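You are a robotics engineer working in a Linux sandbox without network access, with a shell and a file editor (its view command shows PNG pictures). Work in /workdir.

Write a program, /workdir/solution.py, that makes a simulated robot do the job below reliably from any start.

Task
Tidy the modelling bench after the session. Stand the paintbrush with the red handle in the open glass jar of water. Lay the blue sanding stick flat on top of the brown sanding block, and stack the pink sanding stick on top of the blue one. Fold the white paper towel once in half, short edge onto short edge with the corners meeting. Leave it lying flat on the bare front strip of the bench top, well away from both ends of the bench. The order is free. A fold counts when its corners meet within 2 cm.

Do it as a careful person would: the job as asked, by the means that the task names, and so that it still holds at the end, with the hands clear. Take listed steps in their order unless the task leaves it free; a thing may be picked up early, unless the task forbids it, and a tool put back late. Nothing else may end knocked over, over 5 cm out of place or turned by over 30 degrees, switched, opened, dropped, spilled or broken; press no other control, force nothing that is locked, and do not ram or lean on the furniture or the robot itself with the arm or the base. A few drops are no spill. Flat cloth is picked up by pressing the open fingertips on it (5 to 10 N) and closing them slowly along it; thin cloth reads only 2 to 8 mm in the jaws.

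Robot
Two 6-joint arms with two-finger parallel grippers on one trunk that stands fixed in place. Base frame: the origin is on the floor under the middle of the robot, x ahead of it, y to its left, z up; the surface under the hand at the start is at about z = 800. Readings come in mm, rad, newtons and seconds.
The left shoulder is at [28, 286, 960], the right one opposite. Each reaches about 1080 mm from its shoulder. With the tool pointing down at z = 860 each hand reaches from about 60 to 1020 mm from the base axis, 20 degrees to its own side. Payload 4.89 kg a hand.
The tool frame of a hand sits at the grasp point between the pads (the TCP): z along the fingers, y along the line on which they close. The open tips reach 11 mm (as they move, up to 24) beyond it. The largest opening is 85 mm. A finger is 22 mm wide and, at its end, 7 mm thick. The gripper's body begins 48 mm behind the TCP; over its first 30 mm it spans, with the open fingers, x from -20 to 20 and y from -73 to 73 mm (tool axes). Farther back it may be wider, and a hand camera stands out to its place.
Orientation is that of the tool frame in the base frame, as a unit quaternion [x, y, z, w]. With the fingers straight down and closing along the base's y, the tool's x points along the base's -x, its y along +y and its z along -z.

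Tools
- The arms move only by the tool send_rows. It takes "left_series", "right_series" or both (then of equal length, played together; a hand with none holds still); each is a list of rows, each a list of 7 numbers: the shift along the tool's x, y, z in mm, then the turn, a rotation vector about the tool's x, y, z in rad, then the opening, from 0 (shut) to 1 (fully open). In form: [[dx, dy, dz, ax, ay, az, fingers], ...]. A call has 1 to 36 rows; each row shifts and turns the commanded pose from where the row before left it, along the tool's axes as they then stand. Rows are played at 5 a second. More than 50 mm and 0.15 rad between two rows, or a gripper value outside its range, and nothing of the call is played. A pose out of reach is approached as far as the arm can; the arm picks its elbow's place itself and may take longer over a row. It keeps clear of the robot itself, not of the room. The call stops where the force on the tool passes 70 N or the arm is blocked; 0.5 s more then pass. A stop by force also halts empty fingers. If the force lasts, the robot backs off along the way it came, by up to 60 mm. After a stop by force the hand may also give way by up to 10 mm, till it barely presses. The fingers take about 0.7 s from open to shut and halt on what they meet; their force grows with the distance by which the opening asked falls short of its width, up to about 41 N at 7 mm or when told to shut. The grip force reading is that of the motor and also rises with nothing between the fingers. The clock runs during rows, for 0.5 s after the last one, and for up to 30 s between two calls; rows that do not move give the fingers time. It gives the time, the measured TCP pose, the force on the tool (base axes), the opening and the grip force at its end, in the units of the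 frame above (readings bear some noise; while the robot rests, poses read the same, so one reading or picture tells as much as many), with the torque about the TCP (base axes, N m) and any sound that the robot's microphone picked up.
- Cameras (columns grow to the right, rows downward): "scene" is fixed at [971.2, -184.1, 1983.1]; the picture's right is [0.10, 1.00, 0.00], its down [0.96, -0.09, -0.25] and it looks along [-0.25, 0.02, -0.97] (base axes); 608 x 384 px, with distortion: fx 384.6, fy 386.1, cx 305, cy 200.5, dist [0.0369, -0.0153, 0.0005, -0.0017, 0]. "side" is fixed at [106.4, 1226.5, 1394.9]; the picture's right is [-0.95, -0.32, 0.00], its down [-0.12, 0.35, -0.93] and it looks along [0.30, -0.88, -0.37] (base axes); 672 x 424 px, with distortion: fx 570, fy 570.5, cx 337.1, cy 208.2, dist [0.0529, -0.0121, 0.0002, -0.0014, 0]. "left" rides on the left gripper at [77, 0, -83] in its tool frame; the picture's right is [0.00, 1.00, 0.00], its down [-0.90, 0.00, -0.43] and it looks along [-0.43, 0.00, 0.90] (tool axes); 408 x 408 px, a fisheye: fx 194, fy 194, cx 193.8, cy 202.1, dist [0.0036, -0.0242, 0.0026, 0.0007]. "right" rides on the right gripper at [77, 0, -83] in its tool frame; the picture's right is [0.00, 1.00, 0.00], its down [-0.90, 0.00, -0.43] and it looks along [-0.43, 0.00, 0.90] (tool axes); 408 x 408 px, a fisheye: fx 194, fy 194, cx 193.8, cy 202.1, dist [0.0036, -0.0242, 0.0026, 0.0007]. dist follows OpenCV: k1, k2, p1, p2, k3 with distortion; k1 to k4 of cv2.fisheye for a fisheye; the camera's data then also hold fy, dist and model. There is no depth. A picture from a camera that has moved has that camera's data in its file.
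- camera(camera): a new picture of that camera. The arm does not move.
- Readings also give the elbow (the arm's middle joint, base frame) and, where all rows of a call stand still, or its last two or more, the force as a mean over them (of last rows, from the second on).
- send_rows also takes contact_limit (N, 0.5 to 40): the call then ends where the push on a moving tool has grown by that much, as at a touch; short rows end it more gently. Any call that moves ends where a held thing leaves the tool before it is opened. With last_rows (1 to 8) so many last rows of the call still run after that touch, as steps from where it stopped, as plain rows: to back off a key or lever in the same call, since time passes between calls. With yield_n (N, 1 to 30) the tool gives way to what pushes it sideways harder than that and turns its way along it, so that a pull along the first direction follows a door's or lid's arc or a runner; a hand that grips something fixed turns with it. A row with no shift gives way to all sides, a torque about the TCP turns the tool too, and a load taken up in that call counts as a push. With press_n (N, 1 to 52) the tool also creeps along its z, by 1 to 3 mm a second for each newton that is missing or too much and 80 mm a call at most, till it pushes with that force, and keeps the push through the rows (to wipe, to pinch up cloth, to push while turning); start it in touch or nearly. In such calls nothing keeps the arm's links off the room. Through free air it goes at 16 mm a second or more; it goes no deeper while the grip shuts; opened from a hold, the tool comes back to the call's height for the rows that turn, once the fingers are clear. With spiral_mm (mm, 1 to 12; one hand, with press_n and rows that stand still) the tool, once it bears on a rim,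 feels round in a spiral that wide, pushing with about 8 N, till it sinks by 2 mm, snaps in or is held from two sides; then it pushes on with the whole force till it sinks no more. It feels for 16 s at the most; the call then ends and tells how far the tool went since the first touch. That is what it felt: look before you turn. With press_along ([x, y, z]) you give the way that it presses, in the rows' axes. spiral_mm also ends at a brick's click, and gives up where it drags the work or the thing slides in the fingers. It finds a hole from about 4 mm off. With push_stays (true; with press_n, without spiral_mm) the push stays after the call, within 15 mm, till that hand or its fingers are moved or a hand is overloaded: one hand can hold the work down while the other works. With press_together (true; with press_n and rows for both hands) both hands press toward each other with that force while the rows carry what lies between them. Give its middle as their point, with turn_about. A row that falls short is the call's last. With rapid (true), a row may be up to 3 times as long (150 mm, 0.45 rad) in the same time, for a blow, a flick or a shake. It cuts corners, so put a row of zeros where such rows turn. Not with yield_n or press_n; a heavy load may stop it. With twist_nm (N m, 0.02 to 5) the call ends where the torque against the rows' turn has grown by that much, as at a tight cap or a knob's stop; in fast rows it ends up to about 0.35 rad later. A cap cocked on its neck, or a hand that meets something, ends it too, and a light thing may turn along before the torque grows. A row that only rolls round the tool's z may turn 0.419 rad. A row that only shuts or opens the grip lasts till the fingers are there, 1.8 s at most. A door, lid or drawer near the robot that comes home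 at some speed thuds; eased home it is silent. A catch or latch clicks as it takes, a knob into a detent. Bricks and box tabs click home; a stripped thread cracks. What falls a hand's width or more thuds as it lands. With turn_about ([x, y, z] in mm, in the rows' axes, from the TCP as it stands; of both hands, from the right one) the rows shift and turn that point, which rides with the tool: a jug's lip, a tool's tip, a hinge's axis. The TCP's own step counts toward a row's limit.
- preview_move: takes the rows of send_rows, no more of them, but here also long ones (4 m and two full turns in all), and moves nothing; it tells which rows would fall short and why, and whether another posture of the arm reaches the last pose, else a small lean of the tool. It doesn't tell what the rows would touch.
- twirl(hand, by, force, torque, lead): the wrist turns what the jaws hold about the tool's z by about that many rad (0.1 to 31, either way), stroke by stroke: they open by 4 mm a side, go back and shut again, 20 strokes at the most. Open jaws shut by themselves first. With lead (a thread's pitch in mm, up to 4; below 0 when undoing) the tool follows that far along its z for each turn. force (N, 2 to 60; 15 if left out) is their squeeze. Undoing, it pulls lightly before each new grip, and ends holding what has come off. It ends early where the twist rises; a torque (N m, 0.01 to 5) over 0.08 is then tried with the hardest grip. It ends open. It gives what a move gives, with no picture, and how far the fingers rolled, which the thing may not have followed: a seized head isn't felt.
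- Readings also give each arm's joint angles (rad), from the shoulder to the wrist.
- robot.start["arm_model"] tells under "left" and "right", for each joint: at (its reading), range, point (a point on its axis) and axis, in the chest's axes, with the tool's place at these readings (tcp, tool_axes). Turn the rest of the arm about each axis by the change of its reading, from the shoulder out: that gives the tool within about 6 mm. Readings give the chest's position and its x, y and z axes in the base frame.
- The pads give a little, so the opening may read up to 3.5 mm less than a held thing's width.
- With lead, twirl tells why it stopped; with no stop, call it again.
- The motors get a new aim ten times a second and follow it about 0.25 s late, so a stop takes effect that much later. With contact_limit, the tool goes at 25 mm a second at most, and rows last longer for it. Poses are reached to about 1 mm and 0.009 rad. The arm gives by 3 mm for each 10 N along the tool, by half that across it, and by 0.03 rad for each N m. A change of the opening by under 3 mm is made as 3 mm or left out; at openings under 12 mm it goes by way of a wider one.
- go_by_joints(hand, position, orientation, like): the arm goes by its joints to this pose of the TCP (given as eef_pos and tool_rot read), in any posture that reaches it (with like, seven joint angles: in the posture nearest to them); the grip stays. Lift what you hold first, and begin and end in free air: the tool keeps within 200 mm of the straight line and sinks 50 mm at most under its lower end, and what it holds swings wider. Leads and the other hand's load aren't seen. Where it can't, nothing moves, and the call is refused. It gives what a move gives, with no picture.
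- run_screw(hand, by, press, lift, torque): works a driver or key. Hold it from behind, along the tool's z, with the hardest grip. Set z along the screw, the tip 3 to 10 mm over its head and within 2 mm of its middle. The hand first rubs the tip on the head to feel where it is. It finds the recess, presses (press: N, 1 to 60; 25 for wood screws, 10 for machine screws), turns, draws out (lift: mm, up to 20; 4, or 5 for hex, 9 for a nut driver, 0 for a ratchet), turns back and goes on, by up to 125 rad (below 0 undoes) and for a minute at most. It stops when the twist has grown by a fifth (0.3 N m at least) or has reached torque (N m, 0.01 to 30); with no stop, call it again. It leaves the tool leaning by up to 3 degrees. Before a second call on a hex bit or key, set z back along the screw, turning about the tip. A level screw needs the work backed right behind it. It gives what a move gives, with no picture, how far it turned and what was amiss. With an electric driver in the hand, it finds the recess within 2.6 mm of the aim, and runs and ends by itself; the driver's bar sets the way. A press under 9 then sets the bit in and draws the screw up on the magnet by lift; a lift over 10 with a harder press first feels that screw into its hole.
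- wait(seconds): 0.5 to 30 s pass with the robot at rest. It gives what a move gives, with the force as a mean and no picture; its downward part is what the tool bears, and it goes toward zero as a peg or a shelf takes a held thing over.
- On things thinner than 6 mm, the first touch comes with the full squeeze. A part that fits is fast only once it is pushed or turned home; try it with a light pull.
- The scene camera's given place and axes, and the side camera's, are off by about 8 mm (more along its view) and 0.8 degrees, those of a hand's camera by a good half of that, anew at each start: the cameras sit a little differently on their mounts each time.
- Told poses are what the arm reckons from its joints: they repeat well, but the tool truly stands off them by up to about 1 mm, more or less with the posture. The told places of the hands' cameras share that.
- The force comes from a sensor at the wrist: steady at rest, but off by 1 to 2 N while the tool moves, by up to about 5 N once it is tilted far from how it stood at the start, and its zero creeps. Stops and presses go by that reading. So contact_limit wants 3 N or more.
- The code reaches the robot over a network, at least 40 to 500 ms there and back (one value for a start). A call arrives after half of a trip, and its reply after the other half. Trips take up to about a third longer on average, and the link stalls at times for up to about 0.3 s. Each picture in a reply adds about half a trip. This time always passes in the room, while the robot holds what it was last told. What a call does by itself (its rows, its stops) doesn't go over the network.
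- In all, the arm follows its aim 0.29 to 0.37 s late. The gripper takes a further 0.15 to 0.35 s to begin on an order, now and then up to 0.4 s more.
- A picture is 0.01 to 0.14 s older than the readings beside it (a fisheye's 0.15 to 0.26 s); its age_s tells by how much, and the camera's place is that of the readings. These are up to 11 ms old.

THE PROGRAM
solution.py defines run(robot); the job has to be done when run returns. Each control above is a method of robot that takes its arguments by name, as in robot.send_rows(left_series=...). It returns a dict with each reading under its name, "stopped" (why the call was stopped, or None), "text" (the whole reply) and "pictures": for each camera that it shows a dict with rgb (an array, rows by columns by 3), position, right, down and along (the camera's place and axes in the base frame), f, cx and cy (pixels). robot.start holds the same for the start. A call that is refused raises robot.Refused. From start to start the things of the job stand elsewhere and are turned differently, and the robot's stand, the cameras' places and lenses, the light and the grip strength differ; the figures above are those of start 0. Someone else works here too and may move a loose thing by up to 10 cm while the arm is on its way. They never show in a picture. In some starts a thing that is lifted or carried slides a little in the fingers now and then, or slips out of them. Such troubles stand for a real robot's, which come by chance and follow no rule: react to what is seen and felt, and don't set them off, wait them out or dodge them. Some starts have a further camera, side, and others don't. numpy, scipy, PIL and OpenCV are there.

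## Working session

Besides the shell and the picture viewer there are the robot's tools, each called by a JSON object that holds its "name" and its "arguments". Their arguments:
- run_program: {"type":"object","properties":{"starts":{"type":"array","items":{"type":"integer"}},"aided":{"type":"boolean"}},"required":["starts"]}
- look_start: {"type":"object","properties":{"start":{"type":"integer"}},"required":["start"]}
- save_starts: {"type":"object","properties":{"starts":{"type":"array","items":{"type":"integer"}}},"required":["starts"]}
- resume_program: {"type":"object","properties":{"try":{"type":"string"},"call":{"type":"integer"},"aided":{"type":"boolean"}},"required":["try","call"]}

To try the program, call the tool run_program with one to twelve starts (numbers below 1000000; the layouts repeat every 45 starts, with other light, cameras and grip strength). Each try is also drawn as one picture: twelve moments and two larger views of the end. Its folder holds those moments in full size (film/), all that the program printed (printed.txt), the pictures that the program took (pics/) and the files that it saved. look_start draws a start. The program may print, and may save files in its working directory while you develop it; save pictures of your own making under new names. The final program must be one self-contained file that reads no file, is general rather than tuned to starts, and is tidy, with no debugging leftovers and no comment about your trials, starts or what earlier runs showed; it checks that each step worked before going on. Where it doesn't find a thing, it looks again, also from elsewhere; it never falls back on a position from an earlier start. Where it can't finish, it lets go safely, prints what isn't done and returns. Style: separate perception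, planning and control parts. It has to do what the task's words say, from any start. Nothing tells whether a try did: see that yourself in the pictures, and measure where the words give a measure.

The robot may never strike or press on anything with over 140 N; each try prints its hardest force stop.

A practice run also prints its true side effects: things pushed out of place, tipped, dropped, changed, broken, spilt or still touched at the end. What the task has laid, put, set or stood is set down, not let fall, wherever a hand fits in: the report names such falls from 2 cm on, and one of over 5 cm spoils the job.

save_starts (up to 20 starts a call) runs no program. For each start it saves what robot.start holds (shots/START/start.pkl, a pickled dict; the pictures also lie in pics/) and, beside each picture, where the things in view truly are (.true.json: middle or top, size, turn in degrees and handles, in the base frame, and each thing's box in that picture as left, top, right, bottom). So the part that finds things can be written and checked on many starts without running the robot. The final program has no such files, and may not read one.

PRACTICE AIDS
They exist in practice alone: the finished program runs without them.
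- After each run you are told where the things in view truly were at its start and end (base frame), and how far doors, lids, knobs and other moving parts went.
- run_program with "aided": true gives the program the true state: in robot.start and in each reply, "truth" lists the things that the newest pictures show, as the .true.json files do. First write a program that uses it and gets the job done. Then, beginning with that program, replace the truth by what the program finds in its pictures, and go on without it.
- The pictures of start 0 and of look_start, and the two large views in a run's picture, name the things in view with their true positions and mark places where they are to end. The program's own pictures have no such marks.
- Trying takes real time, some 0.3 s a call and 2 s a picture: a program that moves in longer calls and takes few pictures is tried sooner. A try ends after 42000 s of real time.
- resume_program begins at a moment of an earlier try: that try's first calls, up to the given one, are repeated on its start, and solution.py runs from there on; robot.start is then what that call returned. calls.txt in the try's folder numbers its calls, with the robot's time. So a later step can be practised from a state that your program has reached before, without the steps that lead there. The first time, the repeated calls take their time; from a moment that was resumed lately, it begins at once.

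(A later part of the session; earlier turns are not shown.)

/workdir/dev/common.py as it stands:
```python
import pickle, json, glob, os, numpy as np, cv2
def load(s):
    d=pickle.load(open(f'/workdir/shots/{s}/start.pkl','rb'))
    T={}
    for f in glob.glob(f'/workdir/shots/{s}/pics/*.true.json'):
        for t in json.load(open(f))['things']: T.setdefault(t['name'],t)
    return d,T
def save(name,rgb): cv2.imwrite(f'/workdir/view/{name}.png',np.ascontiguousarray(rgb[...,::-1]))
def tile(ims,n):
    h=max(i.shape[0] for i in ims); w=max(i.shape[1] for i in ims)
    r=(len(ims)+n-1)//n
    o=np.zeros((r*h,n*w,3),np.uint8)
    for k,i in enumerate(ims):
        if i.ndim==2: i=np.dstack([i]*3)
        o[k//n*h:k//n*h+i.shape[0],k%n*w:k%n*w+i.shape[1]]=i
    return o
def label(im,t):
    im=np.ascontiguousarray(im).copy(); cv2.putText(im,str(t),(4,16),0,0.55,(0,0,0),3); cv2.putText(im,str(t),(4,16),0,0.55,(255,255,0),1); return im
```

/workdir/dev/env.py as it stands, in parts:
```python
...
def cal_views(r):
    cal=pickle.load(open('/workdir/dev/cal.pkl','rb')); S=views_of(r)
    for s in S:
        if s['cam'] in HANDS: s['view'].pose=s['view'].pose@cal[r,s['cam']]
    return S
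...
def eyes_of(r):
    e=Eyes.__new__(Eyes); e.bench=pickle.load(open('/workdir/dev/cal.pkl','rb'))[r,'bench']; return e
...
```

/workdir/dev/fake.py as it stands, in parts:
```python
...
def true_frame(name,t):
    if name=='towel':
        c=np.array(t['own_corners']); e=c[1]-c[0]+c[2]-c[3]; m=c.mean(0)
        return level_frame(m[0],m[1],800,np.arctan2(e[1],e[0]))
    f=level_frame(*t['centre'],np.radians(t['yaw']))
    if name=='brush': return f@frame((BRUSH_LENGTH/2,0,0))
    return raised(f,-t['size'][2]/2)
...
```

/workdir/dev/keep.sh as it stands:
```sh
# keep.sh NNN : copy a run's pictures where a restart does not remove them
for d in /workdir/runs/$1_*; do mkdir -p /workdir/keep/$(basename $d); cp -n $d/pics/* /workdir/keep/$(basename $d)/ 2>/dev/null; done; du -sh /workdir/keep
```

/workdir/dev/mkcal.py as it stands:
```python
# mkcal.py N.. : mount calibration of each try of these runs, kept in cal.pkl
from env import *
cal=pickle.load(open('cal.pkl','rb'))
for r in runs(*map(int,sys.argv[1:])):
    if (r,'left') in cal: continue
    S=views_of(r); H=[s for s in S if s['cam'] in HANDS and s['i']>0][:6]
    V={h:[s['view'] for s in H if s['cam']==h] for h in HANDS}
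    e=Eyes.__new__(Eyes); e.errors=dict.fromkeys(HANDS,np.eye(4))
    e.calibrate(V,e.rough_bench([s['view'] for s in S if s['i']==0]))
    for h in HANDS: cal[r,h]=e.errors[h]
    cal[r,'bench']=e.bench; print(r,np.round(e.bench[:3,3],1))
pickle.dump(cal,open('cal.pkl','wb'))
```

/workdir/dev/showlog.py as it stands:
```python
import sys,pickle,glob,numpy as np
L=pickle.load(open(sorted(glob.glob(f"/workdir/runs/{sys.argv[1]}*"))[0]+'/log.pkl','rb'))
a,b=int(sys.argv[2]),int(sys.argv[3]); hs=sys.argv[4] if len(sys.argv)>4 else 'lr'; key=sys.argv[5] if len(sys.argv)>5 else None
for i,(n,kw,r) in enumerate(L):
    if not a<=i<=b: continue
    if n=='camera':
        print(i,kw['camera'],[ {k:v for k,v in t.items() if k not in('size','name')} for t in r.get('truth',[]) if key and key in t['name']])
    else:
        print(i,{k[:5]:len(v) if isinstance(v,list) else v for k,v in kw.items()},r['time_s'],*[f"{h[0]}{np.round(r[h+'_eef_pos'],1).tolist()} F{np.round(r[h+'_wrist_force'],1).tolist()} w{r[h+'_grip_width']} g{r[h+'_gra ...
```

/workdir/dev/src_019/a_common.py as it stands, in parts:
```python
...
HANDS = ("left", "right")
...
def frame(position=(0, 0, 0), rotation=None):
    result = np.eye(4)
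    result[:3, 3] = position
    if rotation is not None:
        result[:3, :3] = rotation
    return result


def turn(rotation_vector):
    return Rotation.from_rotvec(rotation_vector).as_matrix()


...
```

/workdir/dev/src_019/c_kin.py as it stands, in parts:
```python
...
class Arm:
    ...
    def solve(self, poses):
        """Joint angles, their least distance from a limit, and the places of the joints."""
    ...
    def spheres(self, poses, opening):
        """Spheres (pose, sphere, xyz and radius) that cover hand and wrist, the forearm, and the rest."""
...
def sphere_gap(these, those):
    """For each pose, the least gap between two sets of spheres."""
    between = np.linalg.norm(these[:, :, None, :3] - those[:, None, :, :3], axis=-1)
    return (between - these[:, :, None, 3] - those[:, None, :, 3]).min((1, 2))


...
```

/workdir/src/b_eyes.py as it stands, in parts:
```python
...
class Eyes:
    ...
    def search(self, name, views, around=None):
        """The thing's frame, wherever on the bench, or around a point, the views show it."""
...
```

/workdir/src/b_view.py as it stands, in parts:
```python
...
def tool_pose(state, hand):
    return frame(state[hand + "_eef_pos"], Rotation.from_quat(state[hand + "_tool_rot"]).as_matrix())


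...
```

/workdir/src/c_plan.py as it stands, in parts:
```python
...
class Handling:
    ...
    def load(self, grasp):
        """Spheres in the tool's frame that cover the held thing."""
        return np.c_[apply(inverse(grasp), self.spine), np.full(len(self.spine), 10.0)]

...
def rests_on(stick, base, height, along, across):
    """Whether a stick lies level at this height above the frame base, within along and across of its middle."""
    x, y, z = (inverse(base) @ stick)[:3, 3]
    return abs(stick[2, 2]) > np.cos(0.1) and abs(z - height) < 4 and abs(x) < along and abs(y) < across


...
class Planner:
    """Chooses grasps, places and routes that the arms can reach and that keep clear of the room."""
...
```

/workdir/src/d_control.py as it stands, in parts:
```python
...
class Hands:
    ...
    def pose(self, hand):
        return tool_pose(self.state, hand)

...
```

{"name": "run_program", "arguments": {"starts": [1052,1055,1047,1053,1059,1062,1065,1066], "aided": true}}

```text
start 1052: the program ran to its end; ended at 290 s after 138 calls; force stops 0; side effects: none; picture: runs/020_start1052/film.png
truly, at the start (base frame, mm): wide brush middle [594.0, -401.0, 804.0], turned 21.0 degrees; rinse jar middle [492.0, -159.0, 837.0], turned -130.0 degrees; medium sanding stick middle [700.0, 400.0, 804.0], turned -132.0 degrees; coarse sanding block middle [864.0, -177.0, 817.0], turned -20.0 degrees; fine sanding stick middle [522.0, 345.0, 804.0], turned -102.0 degrees; paper towel middle [620.0, 0.0, 801.0], its own corners [[486.0, -86.0, 803.0], [764.0, -69.0, 804.0], [755.0, 86.0, 800.0], [476.0, 69.0, 803.0]], 100% lying open; bench front top [595.0, -50.0, 800.0], turned -90.0 degrees; display base middle [830.0, -325.0, 810.0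], turned -90.0 degrees; round brush middle [851.0, -444.0, 804.0], turned 4.0 degrees; booth fan switch middle [854.0, -536.0, 831.0], turned to -13.0 degrees (shut -13.0, open 13.0); fine brush middle [860.0, -477.0, 804.0], turned 7.0 degrees; booth light switch middle [854.0, -564.0, 831.0], turned to -13.0 degrees (shut -13.0, open 13.0); twin booster model middle [853.0, 47.0, 818.0], turned -126.0 degrees
truly, at the end (base frame, mm): wide brush middle [515.0, -147.0, 883.0], turned -148.0 degrees; rinse jar middle [492.0, -159.0, 837.0], turned -130.0 degrees; medium sanding stick middle [862.0, -177.0, 836.0], turned -20.0 degrees; coarse sanding block middle [864.0, -177.0, 817.0], turned -20.0 degrees; fine sanding stick middle [863.0, -177.0, 844.0], turned 160.0 degrees; paper towel middle [604.0, -1.0, 801.0], its own corners [[542.0, -83.0, 804.0], [539.0, -76.0, 800.0], [542.0, 79.0, 800.0], [536.0, 72.0, 804.0]], 47% lying open; bench front top [595.0, -50.0, 800.0], turned -90.0 degrees; vice screw bar middle [445.0, -840.0, 846.0], turned to 0.0 degrees (shut 0.0, open 200.0); vice jaw middle [532.0, -840.0, 850.0], slid to 0.0 (shut 0.0, open 80.0)
truly, parts that move: booth fan switch turns from -13 (shut) to 13 (open) degrees: -13 at the start, -13 to -13 on the way, -13 at the end; booth light switch turns from -13 (shut) to 13 (open) degrees: -13 at the start, -13 to -13 on the way, -13 at the end; black clamp handle turns from 0 (shut) to 40 (open) degrees: -0 at the start, -0 to -0 on the way, -0 at the end; vice screw bar turns from 0 (shut) to 200 (open) degrees: 0 at the start, 0 to 0 on the way, 0 at the end; vice jaw slides from 0 (shut) to 80 (open) mm: 0 at the start, 0 to 0 on the way, 0 at the end; shaker switch turns from -13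 (shut) to 13 (open) degrees: -13 at the start, -13 to -13 on the way, -13 at the end
The bench is tidy.
real 1486 cpu 29

start 1055: the program ran to its end; ended at 373 s after 154 calls; force stops 0; side effects: none; picture: runs/020_start1055/film.png
truly, at the start (base frame, mm): wide brush middle [517.0, -351.0, 804.0], turned -49.0 degrees; rinse jar middle [687.0, -419.0, 837.0], turned -142.0 degrees; medium sanding stick middle [595.0, 187.0, 804.0], turned 52.0 degrees; coarse sanding block middle [1038.0, -243.0, 817.0], turned 146.0 degrees; fine sanding stick middle [699.0, 295.0, 804.0], turned 107.0 degrees; paper towel middle [620.0, -50.0, 801.0], its own corners [[486.0, -136.0, 803.0], [764.0, -119.0, 804.0], [755.0, 36.0, 800.0], [476.0, 19.0, 803.0]], 100% lying open; bench front top [595.0, -100.0, 800.0], turned -90.0 degrees; display base middle [830.0, -375.0, 810.0], turned -90.0 degrees; round brush middle [851.0, -494.0, 804.0], turned 4.0 degrees
truly, at the end (base frame, mm): wide brush middle [712.0, -418.0, 883.0], turned 179.0 degrees; rinse jar middle [687.0, -419.0, 837.0], turned -142.0 degrees; medium sanding stick middle [1036.0, -244.0, 836.0], turned -19.0 degrees; coarse sanding block middle [1038.0, -243.0, 817.0], turned 146.0 degrees; fine sanding stick middle [1035.0, -245.0, 844.0], turned -20.0 degrees; paper towel middle [605.0, -1.0, 801.0], its own corners [[544.0, -84.0, 804.0], [542.0, -75.0, 800.0], [545.0, 80.0, 800.0], [534.0, 70.0, 804.0]], 47% lying open; bench front top [595.0, -100.0, 800.0], turned -90.0 degrees; vice screw bar middle [445.0, -890.0, 846.0], turned to 0.0 degrees (shut 0.0, open 200.0)
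truly, parts that move: black clamp handle turns from 0 (shut) to 40 (open) degrees: -0 at the start, -0 to -0 on the way, -0 at the end; booth fan switch turns from -13 (shut) to 13 (open) degrees: -13 at the start, -13 to -13 on the way, -13 at the end; booth light switch turns from -13 (shut) to 13 (open) degrees: -13 at the start, -13 to -13 on the way, -13 at the end; daylight lamp switch turns from -13 (shut) to 13 (open) degrees: 13 at the start, 13 to 13 on the way, 13 at the end; vice jaw slides from 0 (shut) to 80 (open) mm: 0 at the start, 0 to 0 on the way, 0 at the end; vice screw bar turns from 0 (shut) to 200 (open) degrees: 0 at the start, 0 to 0 on the way, 0 at the end; shaker switch turns from -13 (shut) to 13 (open) degrees: -13 at the start, -13 to -13 on the way, -13 at the end; shaker jar holder turns from -50 (shut) to 50 (open) degrees: 0 at the start, 0 to 0 on the way, 0 at the end
the blue sanding stick cannot be found
Not done: stacking the sanding sticks on the block
real 1692 cpu 35

start 1047: the program ran to its end; ended at 236 s after 120 calls; force stops 0; side effects: none; picture: runs/020_start1047/film.png
truly, at the start (base frame, mm): wide brush middle [501.0, -287.0, 804.0], turned -140.0 degrees; rinse jar middle [407.0, -447.0, 837.0], turned 24.0 degrees; medium sanding stick middle [557.0, 248.0, 804.0], turned 53.0 degrees; coarse sanding block middle [748.0, -135.0, 817.0], turned 21.0 degrees; fine sanding stick middle [406.0, 371.0, 804.0], turned 147.0 degrees; paper towel middle [520.0, 0.0, 801.0], its own corners [[386.0, -86.0, 803.0], [664.0, -69.0, 804.0], [655.0, 86.0, 800.0], [376.0, 69.0, 803.0]], 100% lying open; bench front top [495.0, -50.0, 800.0], turned -90.0 degrees; display base middle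 [730.0, -325.0, 810.0], turned -90.0 degrees; round brush middle [751.0, -444.0, 804.0], turned 4.0 degrees; fine brush middle [760.0, -477.0, 804.0], turned 7.0 degrees; booth fan switch middle [754.0, -536.0, 831.0], turned to -13.0 degrees (shut -13.0, open 13.0); booth light switch middle [754.0, -564.0, 831.0], turned to -13.0 degrees (shut -13.0, open 13.0); twin booster model middle [753.0, 46.0, 818.0], turned -126.0 degrees; black clamp handle middle [775.0, 305.0, 807.0], turned to -0.0 degrees (shut 0.0, open 40.0); unpainted model wing middle [700.0, 375.0, 802.0], turned -95.0 degrees; spring clamp middle [787.0, 317.0, 807.0], turned -52.0 degrees
truly, at the end (base frame, mm): wide brush middle [417.0, -424.0, 883.0], turned -117.0 degrees; rinse jar middle [407.0, -447.0, 837.0], turned 24.0 degrees; medium sanding stick middle [747.0, -134.0, 836.0], turned 22.0 degrees; coarse sanding block middle [748.0, -135.0, 817.0], turned 21.0 degrees; fine sanding stick middle [747.0, -132.0, 844.0], turned -159.0 degrees; paper towel middle [518.0, 0.0, 801.0], its own corners [[456.0, -82.0, 804.0], [455.0, -77.0, 800.0], [452.0, 78.0, 800.0], [449.0, 72.0, 804.0]], 49% lying open; bench front top [495.0, -50.0, 800.0], turned -90.0 degrees; stirring stick middle [665.0, 470.0, 801.0], turned -87.0 degrees; paint shaker cord middle [616.0, 704.0, 807.0]; vice jaw middle [432.0, -840.0, 850.0], slid to 0.0 (shut 0.0, open 80.0); vice screw bar middle [345.0, -840.0, 846.0], turned to 0.0 degrees (shut 0.0, open 200.0); reflector lamp plug middle [615.0, 803.0, 880.0], turned 0.0 degrees; coarse sanding stick middle [725.0, 520.0, 804.0], turned -93.0 degrees; unpainted model wing middle [700.0, 375.0, 802.0], turned -95.0 degrees; shaker switch middle [748.0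, 566.0, 832.0], turned to -13.0 degrees (shut -13.0, open 13.0); booth light switch middle [754.0, -564.0, 831.0], turned to -13.0 degrees (shut -13.0, open 13.0)
truly, parts that move: booth fan switch turns from -13 (shut) to 13 (open) degrees: -13 at the start, -13 to -13 on the way, -13 at the end; booth light switch turns from -13 (shut) to 13 (open) degrees: -13 at the start, -13 to -13 on the way, -13 at the end; black clamp handle turns from 0 (shut) to 40 (open) degrees: -0 at the start, -0 to -0 on the way, -0 at the end; shaker switch turns from -13 (shut) to 13 (open) degrees: -13 at the start, -13 to -13 on the way, -13 at the end; vice jaw slides from 0 (shut) to 80 (open) mm: 0 at the start, 0 to 0 on the way, 0 at the end; vice screw bar turns from 0 (shut) to 200 (open) degrees: 0 at the start, 0 to 0 on the way, 0 at the end
The bench is tidy.
real 1208 cpu 27

start 1053: the program ran to its end; ended at 315 s after 134 calls; force stops 0; side effects: none; picture: runs/020_start1053/film.png
truly, at the start (base frame, mm): wide brush middle [652.0, -204.0, 804.0], turned 14.0 degrees; rinse jar middle [520.0, -421.0, 837.0], turned 49.0 degrees; medium sanding stick middle [514.0, 342.0, 804.0], turned -28.0 degrees; coarse sanding block middle [972.0, -189.0, 817.0], turned -160.0 degrees; fine sanding stick middle [490.0, 134.0, 804.0], turned -64.0 degrees; paper towel middle [620.0, 0.0, 801.0], its own corners [[486.0, -87.0, 803.0], [764.0, -69.0, 804.0], [754.0, 86.0, 800.0], [475.0, 67.0, 803.0]], 100% lying open; bench front top [595.0, -50.0, 800.0], turned -90.0 degrees; display base middle [830.0, -325.0, 810.0], turned -90.0 degrees; twin booster model middle [853.0, 47.0, 818.0], turned -126.0 degrees; round brush middle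 [851.0, -444.0, 804.0], turned 4.0 degrees; fine brush middle [860.0, -477.0, 804.0], turned 7.0 degrees; booth fan switch middle [854.0, -536.0, 831.0], turned to -13.0 degrees (shut -13.0, open 13.0); unpainted model wing middle [800.0, 375.0, 802.0], turned -95.0 degrees; booth light switch middle [854.0, -564.0, 831.0], turned to -13.0 degrees (shut -13.0, open 13.0); black clamp handle middle [875.0, 305.0, 807.0], turned to -0.0 degrees (shut 0.0, open 40.0); spring clamp middle [887.0, 317.0, 807.0], turned -52.0 degrees
truly, at the end (base frame, mm): wide brush middle [543.0, -432.0, 883.0], turned 157.0 degrees; rinse jar middle [520.0, -421.0, 837.0], turned 49.0 degrees; medium sanding stick middle [972.0, -189.0, 836.0], turned -160.0 degrees; coarse sanding block middle [972.0, -189.0, 817.0], turned -160.0 degrees; fine sanding stick middle [972.0, -188.0, 844.0], turned -160.0 degrees; paper towel middle [604.0, -2.0, 802.0], its own corners [[538.0, -82.0, 804.0], [541.0, -80.0, 800.0], [540.0, 75.0, 800.0], [536.0, 73.0, 804.0]], 48% lying open; bench front top [595.0, -50.0, 800.0], turned -90.0 degrees; paint shaker plug middle [600.0, 803.0, 880.0], turned 0.0 degrees; vice screw bar middle [445.0, -840.0, 846.0], turned to 0.0 degrees (shut 0.0, open 200.0); vice jaw middle [532.0, -840.0, 850.0], slid to 0.0 (shut 0.0, open 80.0)
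truly, parts that move: booth fan switch turns from -13 (shut) to 13 (open) degrees: -13 at the start, -13 to -13 on the way, -13 at the end; booth light switch turns from -13 (shut) to 13 (open) degrees: -13 at the start, -13 to -13 on the way, -13 at the end; black clamp handle turns from 0 (shut) to 40 (open) degrees: -0 at the start, -0 to -0 on the way, -0 at the end; vice screw bar turns from 0 (shut) to 200 (open) degrees: 0 at the start, 0 to 0 on the way, 0 at the end; shaker switch turns from -13 (shut) to 13 (open) degrees: -13 at the start, -13 to -13 on the way, -13 at the end; vice jaw slides from 0 (shut) to 80 (open) mm: 0 at the start, 0 to 0 on the way, 0 at the end; daylight lamp switch turns from -13 (shut) to 13 (open) degrees: 13 at the start, 13 to 13 on the way, 13 at the end
The bench is tidy.
real 1525 cpu 30

start 1059: the program ran to its end; ended at 307 s after 155 calls; force stops 0; side effects: none; picture: runs/020_start1059/film.png
truly, at the start (base frame, mm): wide brush middle [428.0, -490.0, 804.0], turned 80.0 degrees; rinse jar middle [571.0, -403.0, 837.0], turned 172.0 degrees; medium sanding stick middle [625.0, 164.0, 804.0], turned 109.0 degrees; coarse sanding block middle [977.0, -166.0, 817.0], turned 57.0 degrees; fine sanding stick middle [450.0, 205.0, 804.0], turned -49.0 degrees; paper towel middle [570.0, -50.0, 801.0], its own corners [[436.0, -136.0, 803.0], [714.0, -119.0, 804.0], [705.0, 36.0, 800.0], [426.0, 19.0, 803.0]], 100% lying open; bench front top [545.0, -100.0, 800.0], turned -90.0 degrees; display base middle [780.0, -375.0, 810.0], turned -90.0 degrees; round brush middle [801.0, -494.0, 804.0], turned 4.0 degrees; fine brush middle [810.0, -527.0, 804.0], turned 7.0 degrees
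truly, at the end (base frame, mm): wide brush middle [596.0, -402.0, 883.0], turned -179.0 degrees; rinse jar middle [571.0, -403.0, 837.0], turned 172.0 degrees; medium sanding stick middle [976.0, -166.0, 836.0], turned 57.0 degrees; coarse sanding block middle [977.0, -166.0, 817.0], turned 57.0 degrees; fine sanding stick middle [974.0, -167.0, 844.0], turned 57.0 degrees; paper towel middle [568.0, -51.0, 802.0], its own corners [[504.0, -130.0, 804.0], [500.0, -126.0, 800.0], [505.0, 29.0, 800.0], [503.0, 24.0, 804.0]], 48% lying open; bench front top [545.0, -100.0, 800.0], turned -90.0 degrees; paint shaker plug middle [550.0, 753.0, 880.0], turned 0.0 degrees; reflector lamp plug middle [665.0, 753.0, 880.0], turned 0.0 degrees; paint shaker cord middle [666.0, 654.0, 807.0]; stirring stick middle [715.0, 420.0, 801.0], turned -87.0 degrees; vice screw bar middle [395.0, -890.0, 846.0], turned to 0.0 degrees (shut 0.0, open 200.0); vice jaw middle [482.0, -890.0, 850.0], slid to 0.0 (shut 0.0, open 80.0); reflector lamp cord middle [708.0, 709.0, 809.0]
truly, parts that move: black clamp handle turns from 0 (shut) to 40 (open) degrees: -0 at the start, -0 to -0 on the way, -0 at the end; booth fan switch turns from -13 (shut) to 13 (open) degrees: -13 at the start, -13 to -13 on the way, -13 at the end; daylight lamp switch turns from -13 (shut) to 13 (open) degrees: 13 at the start, 13 to 13 on the way, 13 at the end; vice screw bar turns from 0 (shut) to 200 (open) degrees: 0 at the start, 0 to 0 on the way, 0 at the end; vice jaw slides from 0 (shut) to 80 (open) mm: 0 at the start, 0 to 0 on the way, 0 at the end; booth light switch turns from -13 (shut) to 13 (open) degrees: -13 at the start, -13 to -13 on the way, -13 at the end; shaker switch turns from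 -13 (shut) to 13 (open) degrees: -13 at the start, -13 to -13 on the way, -13 at the end; shaker jar holder turns from -50 (shut) to 50 (open) degrees: 0 at the start, 0 to 0 on the way, 0 at the end
the blue sanding stick cannot be found
Not done: stacking the sanding sticks on the block
real 1481 cpu 35

start 1062: the program ran to its end; ended at 299 s after 127 calls; force stops 0; side effects: none; picture: runs/020_start1062/film.png
truly, at the start (base frame, mm): wide brush middle [472.0, -447.0, 804.0], turned -16.0 degrees; rinse jar middle [531.0, -342.0, 837.0], turned 137.0 degrees; medium sanding stick middle [578.0, 247.0, 804.0], turned 72.0 degrees; coarse sanding block middle [908.0, -292.0, 817.0], turned -118.0 degrees; fine sanding stick middle [404.0, 418.0, 804.0], turned 50.0 degrees; paper towel middle [520.0, -100.0, 801.0], its own corners [[386.0, -186.0, 803.0], [664.0, -169.0, 804.0], [655.0, -14.0, 800.0], [376.0, -31.0, 803.0]], 100% lying open; bench front top [495.0, -150.0, 800.0], turned -90.0 degrees; display base middle [730.0, -425.0, 810.0], turned -90.0 degrees; round brush middle [751.0, -544.0, 804.0], turned 4.0 degrees
truly, at the end (base frame, mm): wide brush middle [556.0, -338.0, 883.0], turned -170.0 degrees; rinse jar middle [531.0, -342.0, 837.0], turned 137.0 degrees; medium sanding stick middle [906.0, -290.0, 836.0], turned 60.0 degrees; coarse sanding block middle [908.0, -292.0, 817.0], turned -118.0 degrees; fine sanding stick middle [907.0, -291.0, 844.0], turned 61.0 degrees; paper towel middle [518.0, -102.0, 802.0], its own corners [[454.0, -183.0, 804.0], [455.0, -178.0, 800.0], [455.0, -23.0, 800.0], [448.0, -28.0, 804.0]], 48% lying open; bench front top [495.0, -150.0, 800.0], turned -90.0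 degrees; paint shaker plug middle [500.0, 703.0, 880.0], turned 0.0 degrees; reflector lamp plug middle [615.0, 703.0, 880.0], turned 0.0 degrees; paint shaker cord middle [616.0, 604.0, 807.0]; reflector lamp cord middle [658.0, 660.0, 809.0]; stirring stick middle [665.0, 370.0, 801.0], turned -87.0 degrees; coarse sanding stick middle [725.0, 420.0, 804.0], turned -93.0 degrees; display base middle [730.0, -425.0, 810.0], turned -90.0 degrees; round brush middle [751.0, -544.0, 804.0], turned 4.0 degrees; booth fan switch middle [754.0, -636.0, 831.0], turned to -13.0 degrees (shut -13.0, open 13.0)
truly, parts that move: black clamp handle turns from 0 (shut) to 40 (open) degrees: -0 at the start, -0 to -0 on the way, -0 at the end; booth fan switch turns from -13 (shut) to 13 (open) degrees: -13 at the start, -13 to -13 on the way, -13 at the end; booth light switch turns from -13 (shut) to 13 (open) degrees: -13 at the start, -13 to -13 on the way, -13 at the end; daylight lamp switch turns from -13 (shut) to 13 (open) degrees: 13 at the start, 13 to 13 on the way, 13 at the end; shaker jar holder turns from -50 (shut) to 50 (open) degrees: 0 at the start, 0 to 0 on the way, 0 at the end; shaker switch turns from -13 (shut) to 13 (open) degrees: -13 at the start, -13 to -13 on the way, -13 at the end
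Setback: the pink sanding stick is not where it was
The bench is tidy.
real 1549 cpu 31

start 1065: the program ran to its end; ended at 347 s after 158 calls; force stops 0; side effects: none; picture: runs/020_start1065/film.png
truly, at the start (base frame, mm): wide brush middle [313.0, -437.0, 804.0], turned -74.0 degrees; rinse jar middle [431.0, -160.0, 837.0], turned 119.0 degrees; medium sanding stick middle [408.0, 478.0, 804.0], turned 48.0 degrees; coarse sanding block middle [572.0, -81.0, 817.0], turned -16.0 degrees; fine sanding stick middle [287.0, 471.0, 804.0], turned 121.0 degrees; paper towel middle [370.0, 50.0, 801.0], its own corners [[236.0, -36.0, 803.0], [514.0, -19.0, 804.0], [505.0, 136.0, 800.0], [226.0, 119.0, 803.0]], 100% lying open; bench front top [345.0, 0.0, 800.0], turned -90.0 degrees; booth fan switch middle [604.0, -486.0, 831.0], turned to -13.0 degrees (shut -13.0, open 13.0); round brush middle [601.0, -394.0, 804.0], turned 4.0 degrees; fine brush middle [610.0, -427.0, 804.0], turned 7.0 degrees; display base middle [580.0, -275.0, 810.0], turned -90.0 degrees; thinner cap middle [885.0, -355.0, 918.0], turned -80.0 degrees; twin booster model middle [603.0, 97.0, 818.0], turned -126.0 degrees; thinner bottle middle [885.0, -355.0, 861.0], turned -80.0 degrees; curled sandpaper middle [660.0, 73.0, 804.0], its own corners [[660.0, 102.0, 802.0], [634.0, 62.0, 802.0], [661.0, 45.0, 802.0], [687.0, 85.0, 802.0]], 100% lying open; cement brush cap middle [875.0, -275.0, 831.0], turned -98.0 degrees
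truly, at the end (base frame, mm): wide brush middle [456.0, -155.0, 883.0], turned -169.0 degrees; rinse jar middle [431.0, -160.0, 837.0], turned 119.0 degrees; medium sanding stick middle [572.0, -81.0, 836.0], turned -17.0 degrees; coarse sanding block middle [572.0, -81.0, 817.0], turned -16.0 degrees; fine sanding stick middle [560.0, -77.0, 844.0], turned -16.0 degrees; paper towel middle [366.0, 48.0, 801.0], its own corners [[304.0, -32.0, 804.0], [299.0, -27.0, 800.0], [302.0, 128.0, 800.0], [299.0, 123.0, 804.0]], 49% lying open; bench front top [345.0, 0.0, 800.0], turned -90.0 degrees; stirring stick middle [515.0, 520.0, 801.0], turned -87.0 degrees; unpainted model wing middle [550.0, 425.0, 802.0], turned -95.0 degrees; booth fan switch middle [604.0, -486.0, 831.0], turned to -13.0 degrees (shut -13.0, open 13.0); coarse sanding stick middle [575.0, 570.0, 804.0], turned -93.0 degrees; fine brush middle [610.0, -427.0, 804.0], turned 7.0 degrees; shaker jar holder middle [665.0, 650.0, 872.0], turned to 0.0 degrees (shut -50.0, open 50.0); round brush middle [601.0, -394.0, 804.0], turned 4.0 degrees; paint shaker cord middle [466.0, 754.0, 807.0]; vice jaw middle [282.0, -790.0, 850.0], slid to 0.0 (shut 0.0, open 80.0)
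truly, parts that move: booth fan switch turns from -13 (shut) to 13 (open) degrees: -13 at the start, -13 to -13 on the way, -13 at the end; black clamp handle turns from 0 (shut) to 40 (open) degrees: -0 at the start, -0 to -0 on the way, -0 at the end; booth light switch turns from -13 (shut) to 13 (open) degrees: -13 at the start, -13 to -13 on the way, -13 at the end; vice jaw slides from 0 (shut) to 80 (open) mm: 0 at the start, 0 to 0 on the way, 0 at the end; shaker switch turns from -13 (shut) to 13 (open) degrees: -13 at the start, -13 to -13 on the way, -13 at the end; vice screw bar turns from 0 (shut) to 200 (open) degrees: 0 at the start, 0 to 0 on the way, 0 at the end; shaker jar holder turns from -50 (shut) to 50 (open) degrees: 0 at the start, 0 to 0 on the way, 0 at the end
Setback: the fingers missed the red brush
Setback: the right hand fell short
The bench is tidy.
real 1724 cpu 32

start 1066: the program ran to its end; ended at 231 s after 115 calls; force stops 0; side effects: none; picture: runs/020_start1066/film.png
truly, at the start (base frame, mm): wide brush middle [535.0, -512.0, 804.0], turned -38.0 degrees; rinse jar middle [513.0, -215.0, 837.0], turned 9.0 degrees; medium sanding stick middle [483.0, 283.0, 804.0], turned 53.0 degrees; coarse sanding block middle [783.0, -171.0, 817.0], turned 81.0 degrees; fine sanding stick middle [378.0, 247.0, 804.0], turned 100.0 degrees; paper towel middle [520.0, 0.0, 801.0], its own corners [[386.0, -86.0, 803.0], [664.0, -69.0, 804.0], [655.0, 86.0, 800.0], [376.0, 69.0, 803.0]], 100% lying open; bench front top [495.0, -50.0, 800.0], turned -90.0 degrees; display base middle [730.0, -325.0, 810.0], turned -90.0 degrees; twin booster model middle [753.0, 46.0, 818.0], turned -126.0 degrees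; round brush middle [751.0, -444.0, 804.0], turned 4.0 degrees; fine brush middle [760.0, -477.0, 804.0], turned 7.0 degrees; booth fan switch middle [754.0, -536.0, 831.0], turned to -13.0 degrees (shut -13.0, open 13.0); curled sandpaper middle [810.0, 23.0, 804.0], its own corners [[810.0, 52.0, 802.0], [784.0, 12.0, 802.0], [811.0, -6.0, 802.0], [837.0, 35.0, 802.0]], 100% lying open; booth light switch middle [754.0, -564.0, 831.0], turned to -13.0 degrees (shut -13.0, open 13.0); cutting mat middle [822.0, 1.0, 801.0], turned -90.0 degrees; black clamp handle middle [775.0, 305.0, 807.0], turned to -0.0 degrees (shut 0.0, open 40.0)
truly, at the end (base frame, mm): wide brush middle [536.0, -205.0, 883.0], turned -157.0 degrees; rinse jar middle [513.0, -215.0, 837.0], turned 9.0 degrees; medium sanding stick middle [785.0, -172.0, 836.0], turned 79.0 degrees; coarse sanding block middle [784.0, -167.0, 817.0], turned 80.0 degrees; fine sanding stick middle [786.0, -172.0, 844.0], turned 78.0 degrees; paper towel middle [518.0, 0.0, 801.0], its own corners [[457.0, -80.0, 804.0], [454.0, -79.0, 800.0], [450.0, 76.0, 800.0], [452.0, 74.0, 804.0]], 47% lying open; bench front top [495.0, -50.0, 800.0], turned -90.0 degrees; paint shaker plug middle [500.0, 803.0, 880.0], turned 0.0 degrees; stirring stick middle [665.0, 470.0, 801.0], turned -87.0 degrees; paint shaker cord middle [616.0, 704.0, 807.0]; vice jaw middle [432.0, -840.0, 850.0], slid to 0.0 (shut 0.0, open 80.0); vice screw bar middle [345.0, -840.0, 846.0], turned to 0.0 degrees (shut 0.0, open 200.0); reflector lamp plug middle [615.0, 803.0, 880.0], turned 0.0 degrees; coarse sanding stick middle [725.0, 520.0, 804.0], turned -93.0 degrees; unpainted model wing middle [700.0, 375.0, 802.0], turned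 -95.0 degrees; shaker switch middle [748.0, 566.0, 832.0], turned to -13.0 degrees (shut -13.0, open 13.0)
truly, parts that move: booth fan switch turns from -13 (shut) to 13 (open) degrees: -13 at the start, -13 to -13 on the way, -13 at the end; booth light switch turns from -13 (shut) to 13 (open) degrees: -13 at the start, -13 to -13 on the way, -13 at the end; black clamp handle turns from 0 (shut) to 40 (open) degrees: -0 at the start, -0 to -0 on the way, -0 at the end; shaker switch turns from -13 (shut) to 13 (open) degrees: -13 at the start, -13 to -13 on the way, -13 at the end; vice jaw slides from 0 (shut) to 80 (open) mm: 0 at the start, 0 to 0 on the way, 0 at the end; vice screw bar turns from 0 (shut) to 200 (open) degrees: 0 at the start, 0 to 0 on the way, 0 at the end
The bench is tidy.
real 1301 cpu 28
```

```bash
cd /workdir; sh dev/keep.sh 020; cd dev; python mkcal.py 20 >/dev/null; cat > t27.py <<'E'
# the final check of the stack, replayed
from t19 import *
exec(open('../src/c_plan.py').read().split('def rests_on')[1].join(['def rests_on','']).split('def places_on_block')[0])
for r in sys.argv[1:]:
    S=[s for s in cal_views(r) if s['cam'] in HANDS and s['i']>0]; e=eyes_of(r); k=8; c=0
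    while k<len(S)-1 and c<2:
        a,b=S[k],S[k+1]; k+=1
        if not(a['cam']==b['cam'] and b['i']==a['i']+2 and min(x['state'][x['cam']+'_grip_width'] for x in(a,b))>80): continue
        k+=1
        if b['truth'][NAMES['pink']]['centre'][2]!=844 or b['truth'][NAMES['brush']]['centre'][2]<860: continue
        c+=1; V=[a['view'],b['view']]; F=true_frame('pink',b['truth'][NAMES['pink']]); place=F[:3,3]
        P=e.search('pink',V,place); B=e.search('block',V,place)
        base=np.linalg.norm(V[0].pose[:3,3]-V[1].pose[:3,3]); 
        print(r,a['i'],'base %.0f'%base,'dist %.0f'%np.linalg.norm(V[0].pose[:3,3]-place),None if P is None else (np.round(P[:3,3]-place,1),'tilt %.2f'%np.arccos(P[2,2])),None if B is None or P is None else rests_on(P,B,38,35,20),flush=True)
E
python t27.py 020_start1055 020_start1059 019_start16 012_start3 020_start1053
```

```text
238M	/workdir/keep
020_start1055 96 base 94 dist 235 (array([-0.5, -0.7, -1. ]), 'tilt 0.09') True
020_start1055 100 base 96 dist 239 (array([-0.7, -0.7, -1.1]), 'tilt 0.10') False
020_start1059 95 base 2 dist 207 (array([-3.9,  0.5,  8. ]), 'tilt 0.11') False
020_start1059 99 base 4 dist 209 (array([-3.8,  0.4,  7. ]), 'tilt 0.11') False
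019_start16 113 base 66 dist 235 (array([-0.8,  1.1,  3.3]), 'tilt 0.02') True
019_start16 117 base 67 dist 236 (array([-1.1,  1.1,  2.7]), 'tilt 0.03') True
012_start3 95 base 72 dist 244 (array([-1.7, -0.2,  2.1]), 'tilt 0.04') True
012_start3 99 base 72 dist 244 (array([-1.7, -0.3,  2.1]), 'tilt 0.04') True
020_start1053 114 base 82 dist 197 (array([-0.5,  0.4, -0.8]), 'tilt 0.03') True
020_start1053 118 base 86 dist 197 (array([-0.4,  0.8,  0.6]), 'tilt 0.03') True
```

```bash
cd /workdir/dev; python moves.py 020_start1062 'fine sanding stick' | cut -c1-200 | head -30; python moves.py 020_start1065 'wide brush' 'fine sanding stick'| cut -c1-200 | head -40; cat moves.py
```

```text
fine sanding stick 0 start [404. 418. 804.] 50.0 0
fine sanding stick 51 send_rows [403. 419. 834.] 50.0 0
fine sanding stick 53 send_rows [ 728. -115.  884.] 152.0 1
fine sanding stick 54 send_rows [ 853. -300.  899.] 60.0 2
fine sanding stick 56 send_rows [ 906. -290.  869.] 61.0 2
fine sanding stick 58 send_rows [ 906. -290.  858.] 61.0 2
fine sanding stick 59 send_rows [ 907. -291.  844.] 61.0 1
wide brush 0 start [ 313. -437.  804.] -74.0 1
wide brush 88 send_rows [ 318. -437.  804.] -72.0 68
wide brush 103 send_rows [ 318. -437.  834.] -72.0 68
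wide brush 105 send_rows [ 397. -259.  944.] -145.0 74
wide brush 106 send_rows [ 294. -118.  828.] 90.0 68
wide brush 107 send_rows [ 295. -117.  817.] 90.0 68
wide brush 108 send_rows [ 295. -117.  804.] 90.0 67
wide brush 122 send_rows [ 295. -117.  834.] 90.0 67
wide brush 124 send_rows [ 461. -153. 1000.] -167.0 83
wide brush 126 send_rows [ 461. -153.  976.] -168.0 83
wide brush 129 send_rows [ 459. -155.  958.] -169.0 83
wide brush 130 send_rows [ 451. -157.  910.] -166.0 82
wide brush 131 send_rows [ 450. -156.  893.] -168.0 82
wide brush 132 send_rows [ 450. -156.  891.] -168.0 82
wide brush 133 send_rows [ 456. -155.  883.] -169.0 74
fine sanding stick 0 start [287. 471. 804.] 121.0 0
fine sanding stick 42 send_rows [287. 471. 834.] 121.0 0
fine sanding stick 44 send_rows [ 528. -109.  900.] -17.0 0
fine sanding stick 46 send_rows [559. -77. 869.] -16.0 1
fine sanding stick 48 send_rows [560. -76. 858.] -16.0 1
fine sanding stick 49 send_rows [560. -76. 844.] -16.0 0
# moves.py RUN key : calls at which a thing's true place changed
import sys,pickle,glob,numpy as np
L=pickle.load(open(sorted(glob.glob(f'/workdir/runs/{sys.argv[1]}*'))[0]+'/log.pkl','rb'))
for key in sys.argv[2:]:
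    last=None
    for i,(n,kw,r) in enumerate(L):
        for t in r.get('truth',[]):
            if key in t['name']:
                c=np.array(t['centre'])
                if last is None or np.abs(c-last).max()>1.5: print(key,i,n,c,t.get('yaw'),t.get('tilt')); last=c
```

```bash
cd /workdir/dev; python showlog.py 020_start1062 34 46 lr | cut -c1-150; echo; python showlog.py 020_start1065 80 90 r 'wide brush' | cut -c1-200;  python showlog.py 020_start1065 100 106 r | cut -c1-200
```

```text
34 right []
35 {'right': 6} 85.9 l[401.0, 520.4, 1069.1] F[0.0, 0.3, -0.7] w85.1 g0.0 r[397.0, 386.2, 989.7] F[-0.6, -0.2, 0.6] w54.7 g0.0  
36 {'right': 4} 87.5 l[401.0, 520.5, 1069.0] F[0.1, 0.1, -0.8] w85.1 g0.0 r[396.8, 386.1, 1034.8] F[-1.0, -0.2, 0.6] w60.7 g0.0  
37 {'right': 24} 93.1 l[401.0, 520.4, 1069.1] F[-0.1, 0.2, -0.7] w85.1 g0.1 r[400.5, -519.9, 1071.5] F[0.1, 0.1, -0.1] w60.7 g0.1  
38 {'left_': 7} 95.4 l[429.6, 421.4, 994.3] F[0.5, -0.2, -0.5] w85.1 g0.1 r[400.6, -519.8, 1071.7] F[0.3, 0.1, 0.2] w60.7 g0.0  
39 left []
40 {'left_': 15} 99.4 l[429.2, 385.4, 994.0] F[0.7, 0.1, -0.8] w85.1 g0.0 r[400.6, -519.8, 1071.7] F[0.1, 0.1, 0.0] w60.7 g0.0  
41 left []
42 {'left_': 12} 103.6 l[400.8, 520.2, 1069.4] F[0.7, -1.1, -0.9] w85.1 g0.0 r[400.6, -519.8, 1071.7] F[-0.1, 0.1, 0.3] w60.7 g0.0  
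43 {'right': 36} 111.6 l[400.8, 520.0, 1069.5] F[0.6, -0.6, -1.0] w85.1 g0.0 r[397.3, 414.1, 904.2] F[-0.9, -0.2, 0.8] w54.5 g0.1  
44 right []
45 {'right': 5} 114.3 l[400.8, 520.0, 1069.5] F[0.9, -0.6, -0.8] w85.1 g0.0 r[399.8, 413.7, 847.1] F[-1.2, -0.1, 1.0] w43.7 g0.2  
46 right []

80 {'right': 23} 197.6 r[307.1, -422.4, 898.6] F[0.6, 0.5, -0.2] w36.4 g0.0  
81 right [{'centre': [313.0, -437.0, 804.0], 'yaw': -74.0, 'tilt': 1, 'foot_top_z': [798.0, 810.0]}]
82 {'right': 5} 200.6 r[308.4, -420.8, 844.0] F[0.2, 0.1, -0.3] w25.2 g0.0  
83 right [{'centre': [313.0, -437.0, 804.0], 'yaw': -74.0, 'tilt': 1, 'foot_top_z': [798.0, 810.0]}]
84 {'right': 1} 202.0 r[306.6, -419.5, 840.5] F[0.5, 0.5, 0.3] w25.2 g0.1  
85 {'right': 9, 'conta': 3.5} 204.3 r[307.0, -419.9, 826.6] F[0.4, 0.2, 0.0] w25.2 g0.2  
86 {'right': 1} 205.4 r[307.0, -419.9, 826.7] F[0.4, 0.4, -0.1] w25.2 g0.2  
87 {'right': 3} 207.9 r[307.7, -420.1, 829.7] F[-0.5, 2.8, 10.8] w0.0 g32.0  
88 {'right': 1} 210.2 r[307.7, -420.3, 830.2] F[0.5, 0.3, -0.8] w34.9 g0.0  
89 {'right': 6} 212.3 r[307.0, -419.9, 871.6] F[0.3, 0.1, -0.7] w34.9 g0.1  
90 {'right': 4} 214.0 r[306.4, -419.7, 917.1] F[0.2, 0.6, -0.4] w60.3 g0.0  
100 {'right': 8, 'conta': 3.5} 235.5 r[312.2, -419.9, 823.2] F[0.7, 0.4, 0.6] w25.6 g0.1 stopped in row 8 (right hand): the force on the tool changed by as muc 
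101 {'right': 1} 236.6 r[312.1, -419.9, 823.2] F[0.2, 0.5, 0.0] w25.6 g0.0  
102 {'right': 3} 239.0 r[312.1, -419.8, 823.7] F[0.3, 0.1, -0.1] w6.9 g40.2  
103 {'right': 5} 240.9 r[312.2, -419.5, 854.2] F[0.6, 0.2, -0.4] w6.9 g39.9  
104 right []
105 {'right': 21} 245.0 r[394.8, -259.5, 970.9] F[-0.3, 0.5, -0.5] w6.9 g40.5  
106 {'right': 24} 250.7 r[293.7, -135.7, 848.6] F[0.0, 0.2, 0.1] w6.9 g40.0  
```

```bash
cd /workdir/dev; sed -n '84,87p;104,106p' ../runs/020_start1065/calls.txt | cut -c1-300; cat > t28.py <<'E'
from fake import *
import pickle
L=pickle.load(open('/workdir/runs/020_start1065/log.pkl','rb'))
P=Planner(L[0][2]); np.set_printoptions(precision=2,suppress=True,linewidth=200); A=P.arms['right']
last=None
for i,(n,kw,r) in enumerate(L):
    if i in (84,85,86,87,99,100,105,124):
        p=last.copy(); tr=[]
        for row in kw['right_series']: p=p@frame(row[:3],turn(row[3:6])); tr.append(p)
        q=tool_pose(r,'right'); j,s,_=A.solve(np.array([p,q]))
        w,f,rest=A.spheres(np.array([q]),26)
        print(i,'aim',p[:3,3],'got',q[:3,3],'z-axis',q[:3,2],'x',q[:3,0],'joints',np.array(r['right_joint angles']),'model aim',j[0],'selfgap',sphere_gap(w,rest),{k:v for k,v in r.items() if k not in('truth','pictures') and not k.startswith(('left','right','chest'))})
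        if i==105: print(np.c_[np.array(tr)[:,:3,3],A.solve(np.array(tr))[0]][::2])
    if 'right_eef_pos' in r: last=tool_pose(r,'right')
E
python t28.py
```

```text
84 202.0 s send_rows
85 204.3 s send_rows
86 205.4 s send_rows
87 207.9 s send_rows
104 241.1 s camera
105 245.0 s send_rows
106 250.7 s send_rows
84 aim [ 306.88 -420.01  840.06] got [ 306.6 -419.5  840.5] z-axis [-0.    0.01 -1.  ] x [ 0.28 -0.96 -0.01] joints [-0.58 -0.46  0.    2.75  2.29  1.57 -2.44] model aim [-0.57 -0.45  2.75  2.3   1.57 -2.43] selfgap [35.93] {'stopped': None, 'time_s': 202.0, 'real': 1214.1673579216003}
85 aim [ 306.88 -420.01  819.44] got [ 307.  -419.9  826.6] z-axis [-0.    0.01 -1.  ] x [ 0.28 -0.96 -0.01] joints [-0.58 -0.39  0.    2.77  2.38  1.57 -2.44] model aim [-0.57 -0.36  2.79  2.43  1.57 -2.43] selfgap [26.06] {'stopped': None, 'time_s': 204.3, 'real': 1222.0203731060028}
86 aim [ 307.   -419.9   824.06] got [ 307.  -419.9  826.7] z-axis [-0.    0.01 -1.  ] x [ 0.28 -0.96 -0.01] joints [-0.58 -0.39  0.    2.77  2.38  1.57 -2.44] model aim [-0.58 -0.38  2.78  2.39  1.57 -2.43] selfgap [26.14] {'stopped': None, 'time_s': 205.4, 'real': 1226.2004227638245}
87 aim [ 307.  -419.9  826.7] got [ 307.7 -420.1  829.7] z-axis [-0.   -0.01 -1.  ] x [ 0.28 -0.96  0.01] joints [-0.56 -0.4   0.    2.77  2.37  1.58 -2.42] model aim [-0.58 -0.39  2.77  2.37  1.57 -2.43] selfgap [28.51] {'stopped': None, 'time_s': 207.9, 'real': 1235.7448062896729}
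99 aim [ 311.98 -419.72  840.06] got [ 312.1 -420.   839.8] z-axis [ 0.01  0.   -1.  ] x [ 0.3  -0.95 -0.  ] joints [-0.57 -0.43  0.    2.74  2.32  1.56 -2.44] model aim [-0.56 -0.43  2.74  2.31  1.57 -2.44] selfgap [38.17] {'stopped': None, 'time_s': 233.2, 'real': 1317.9404759407043}
100 aim [ 311.98 -419.72  819.44] got [ 312.2 -419.9  823.2] z-axis [-0. -0. -1.] x [ 0.3  -0.95  0.  ] joints [-0.56 -0.35  0.    2.77  2.42  1.57 -2.44] model aim [-0.56 -0.33  2.78  2.44  1.57 -2.44] selfgap [27.96] {'stopped': "stopped in row 8 (right hand): the force on the tool changed by as much as was asked; the commanded pose now lies on the row's line, as far along as the tool got", 'time_s': 235.5, 'stopped in row 8 (right hand)': "the force on the tool changed by as much as was asked; the commanded pose now lies on the row's line, as far along as the tool got", 'real': 1324.3278095722198}
105 aim [ 447.67 -162.98 1019.45] got [ 394.8 -259.5  970.9] z-axis [ 0.57  0.4  -0.72] x [-0.59 -0.41 -0.7 ] joints [-0.39 -0.71  0.    2.77  2.54  0.95 -0.84] model aim [0.66 0.27 2.47 3.84 2.35 0.34] selfgap [27.65] {'stopped': None, 'time_s': 245.0, 'real': 1364.8412187099457}
[[ 312.2  -419.5   863.37   -0.56   -0.51    2.69    2.19    1.57   -2.43]
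 [ 336.68 -419.5   868.75   -0.55   -0.4     2.62    2.17    1.52   -2.32]
 [ 385.63 -419.5   883.06   -0.57   -0.26    2.49    2.12    1.39   -2.12]
 [ 394.57 -385.86  896.48   -0.58   -0.31    2.51    2.08    1.24   -1.9 ]
 [ 394.57 -344.7   914.56   -0.58   -0.44    2.58    2.09    1.09   -1.67]
 [ 394.57 -303.55  940.83   -0.54   -0.61    2.67    2.18    0.96   -1.36]
 [ 394.57 -262.39  968.3    -0.4    -0.71    2.76    2.51    0.94   -0.88]
 [ 394.57 -221.24  997.68   -0.05   -0.52    2.8     3.12    1.23   -0.29]
 [ 394.57 -180.08 1016.09    0.42   -0.17    2.71    3.57    1.79    0.13]
 [ 423.19 -162.98 1019.45    0.64    0.14    2.56    3.77    2.2     0.31]
 [ 447.67 -162.98 1019.45    0.66    0.27    2.47    3.84    2.35    0.34]]
124 aim [ 447.46 -156.66 1027.05] got [ 447.1 -156.8 1028.5] z-axis [ 0.79  0.18 -0.58] x [-0.57 -0.13 -0.81] joints [ 0.37 -0.14  0.    2.55  3.35  1.69  0.08] model aim [ 0.37 -0.14  2.55  3.35  1.69  0.09] selfgap [108.87] {'stopped': None, 'time_s': 281.6, 'real': 1513.5401837825775}
```

```bash
cd /workdir/dev; cat > t29.py <<'E'
from fake import *
import pickle,glob
np.set_printoptions(precision=2,suppress=True,linewidth=200)
J=[];E=[]
for f in sorted(glob.glob('/workdir/runs/*/log.pkl')):
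    if int(f[14:17])<9: continue
    L=pickle.load(open(f,'rb')); last={}
    for i,(n,kw,r) in enumerate(L):
        if 'right_eef_pos' not in r: continue
        for h in HANDS:
            J.append(r[h+'_joint angles'])
            if h+'_series' in kw and not r['stopped'] and 'press_n' not in kw and h in last:
                p=last[h].copy()
                for row in kw[h+'_series']: p=p@frame(row[:3],turn(row[3:6]))
                e=np.linalg.norm(p[:3,3]-tool_pose(r,h)[:3,3]); E.append((e,f[14:-8],i,h,len(kw[h+'_series']),'contact_limit' in kw,np.array(r[h+'_joint angles'])))
            last[h]=tool_pose(r,h)
J=np.array(J); print(J.min(0),J.max(0)); print(np.sort(J[:,3])[-30:])
E.sort(key=lambda e:-e[0])
for e in E[:14]: print('%.1f'%e[0],*e[1:])
print('feel',np.sort([e[0] for e in E if e[5]])[-10:])
E
python t29.py
```

```text
[-1.36 -0.88  0.    0.16  0.8   0.82 -3.06] [1.07 1.32 0.   2.78 3.92 2.37 2.99]
[2.73 2.73 2.73 2.73 2.73 2.73 2.74 2.74 2.74 2.74 2.75 2.76 2.76 2.76 2.77 2.77 2.77 2.77 2.77 2.77 2.77 2.77 2.77 2.77 2.77 2.77 2.78 2.78 2.78 2.78]
120.3 020_start1065 105 right 21 False [-0.39 -0.71  0.    2.77  2.54  0.95 -0.84]
21.8 009_start28 49 right 26 False [ 0.2   0.7   0.    1.25  1.95  1.57 -3.06]
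16.8 011_start2 318 right 6 False [ 0.11  0.32  0.    1.67  1.69  1.62 -0.15]
16.7 011_start2 317 right 12 False [ 0.11  0.32  0.    1.74  1.79  1.62 -0.16]
16.5 011_start2 331 right 12 False [ 0.12  0.32  0.    1.75  1.8   1.63 -0.21]
15.9 011_start2 332 right 6 False [ 0.12  0.32  0.    1.67  1.69  1.63 -0.2 ]
7.2 020_start1065 85 right 9 True [-0.58 -0.39  0.    2.77  2.38  1.57 -2.44]
5.6 009_start7 188 right 3 False [-0.45  0.18  0.    1.94  1.84  1.47  0.32]
5.5 020_start1062 33 right 26 False [1.03 0.88 0.   0.9  2.09 1.62 0.16]
5.1 009_start11 86 left 10 False [ 0.44  0.52  0.    1.41  1.93  1.57 -1.07]
4.9 012_start28 24 right 30 False [0.01 0.42 0.   1.81 2.44 1.16 2.06]
4.9 009_start7 142 right 8 False [-0.25  0.37  0.    2.05  2.48  1.7  -2.  ]
4.8 012_start2 14 right 28 False [ 0.83  1.04  0.    0.62  1.65  1.57 -2.42]
4.7 019_start13 81 left 10 False [ 0.4   0.36  0.    1.66  2.02  1.57 -1.11]
feel [0.97 0.99 1.02 1.03 1.03 1.09 1.12 1.18 1.63 7.16]
```

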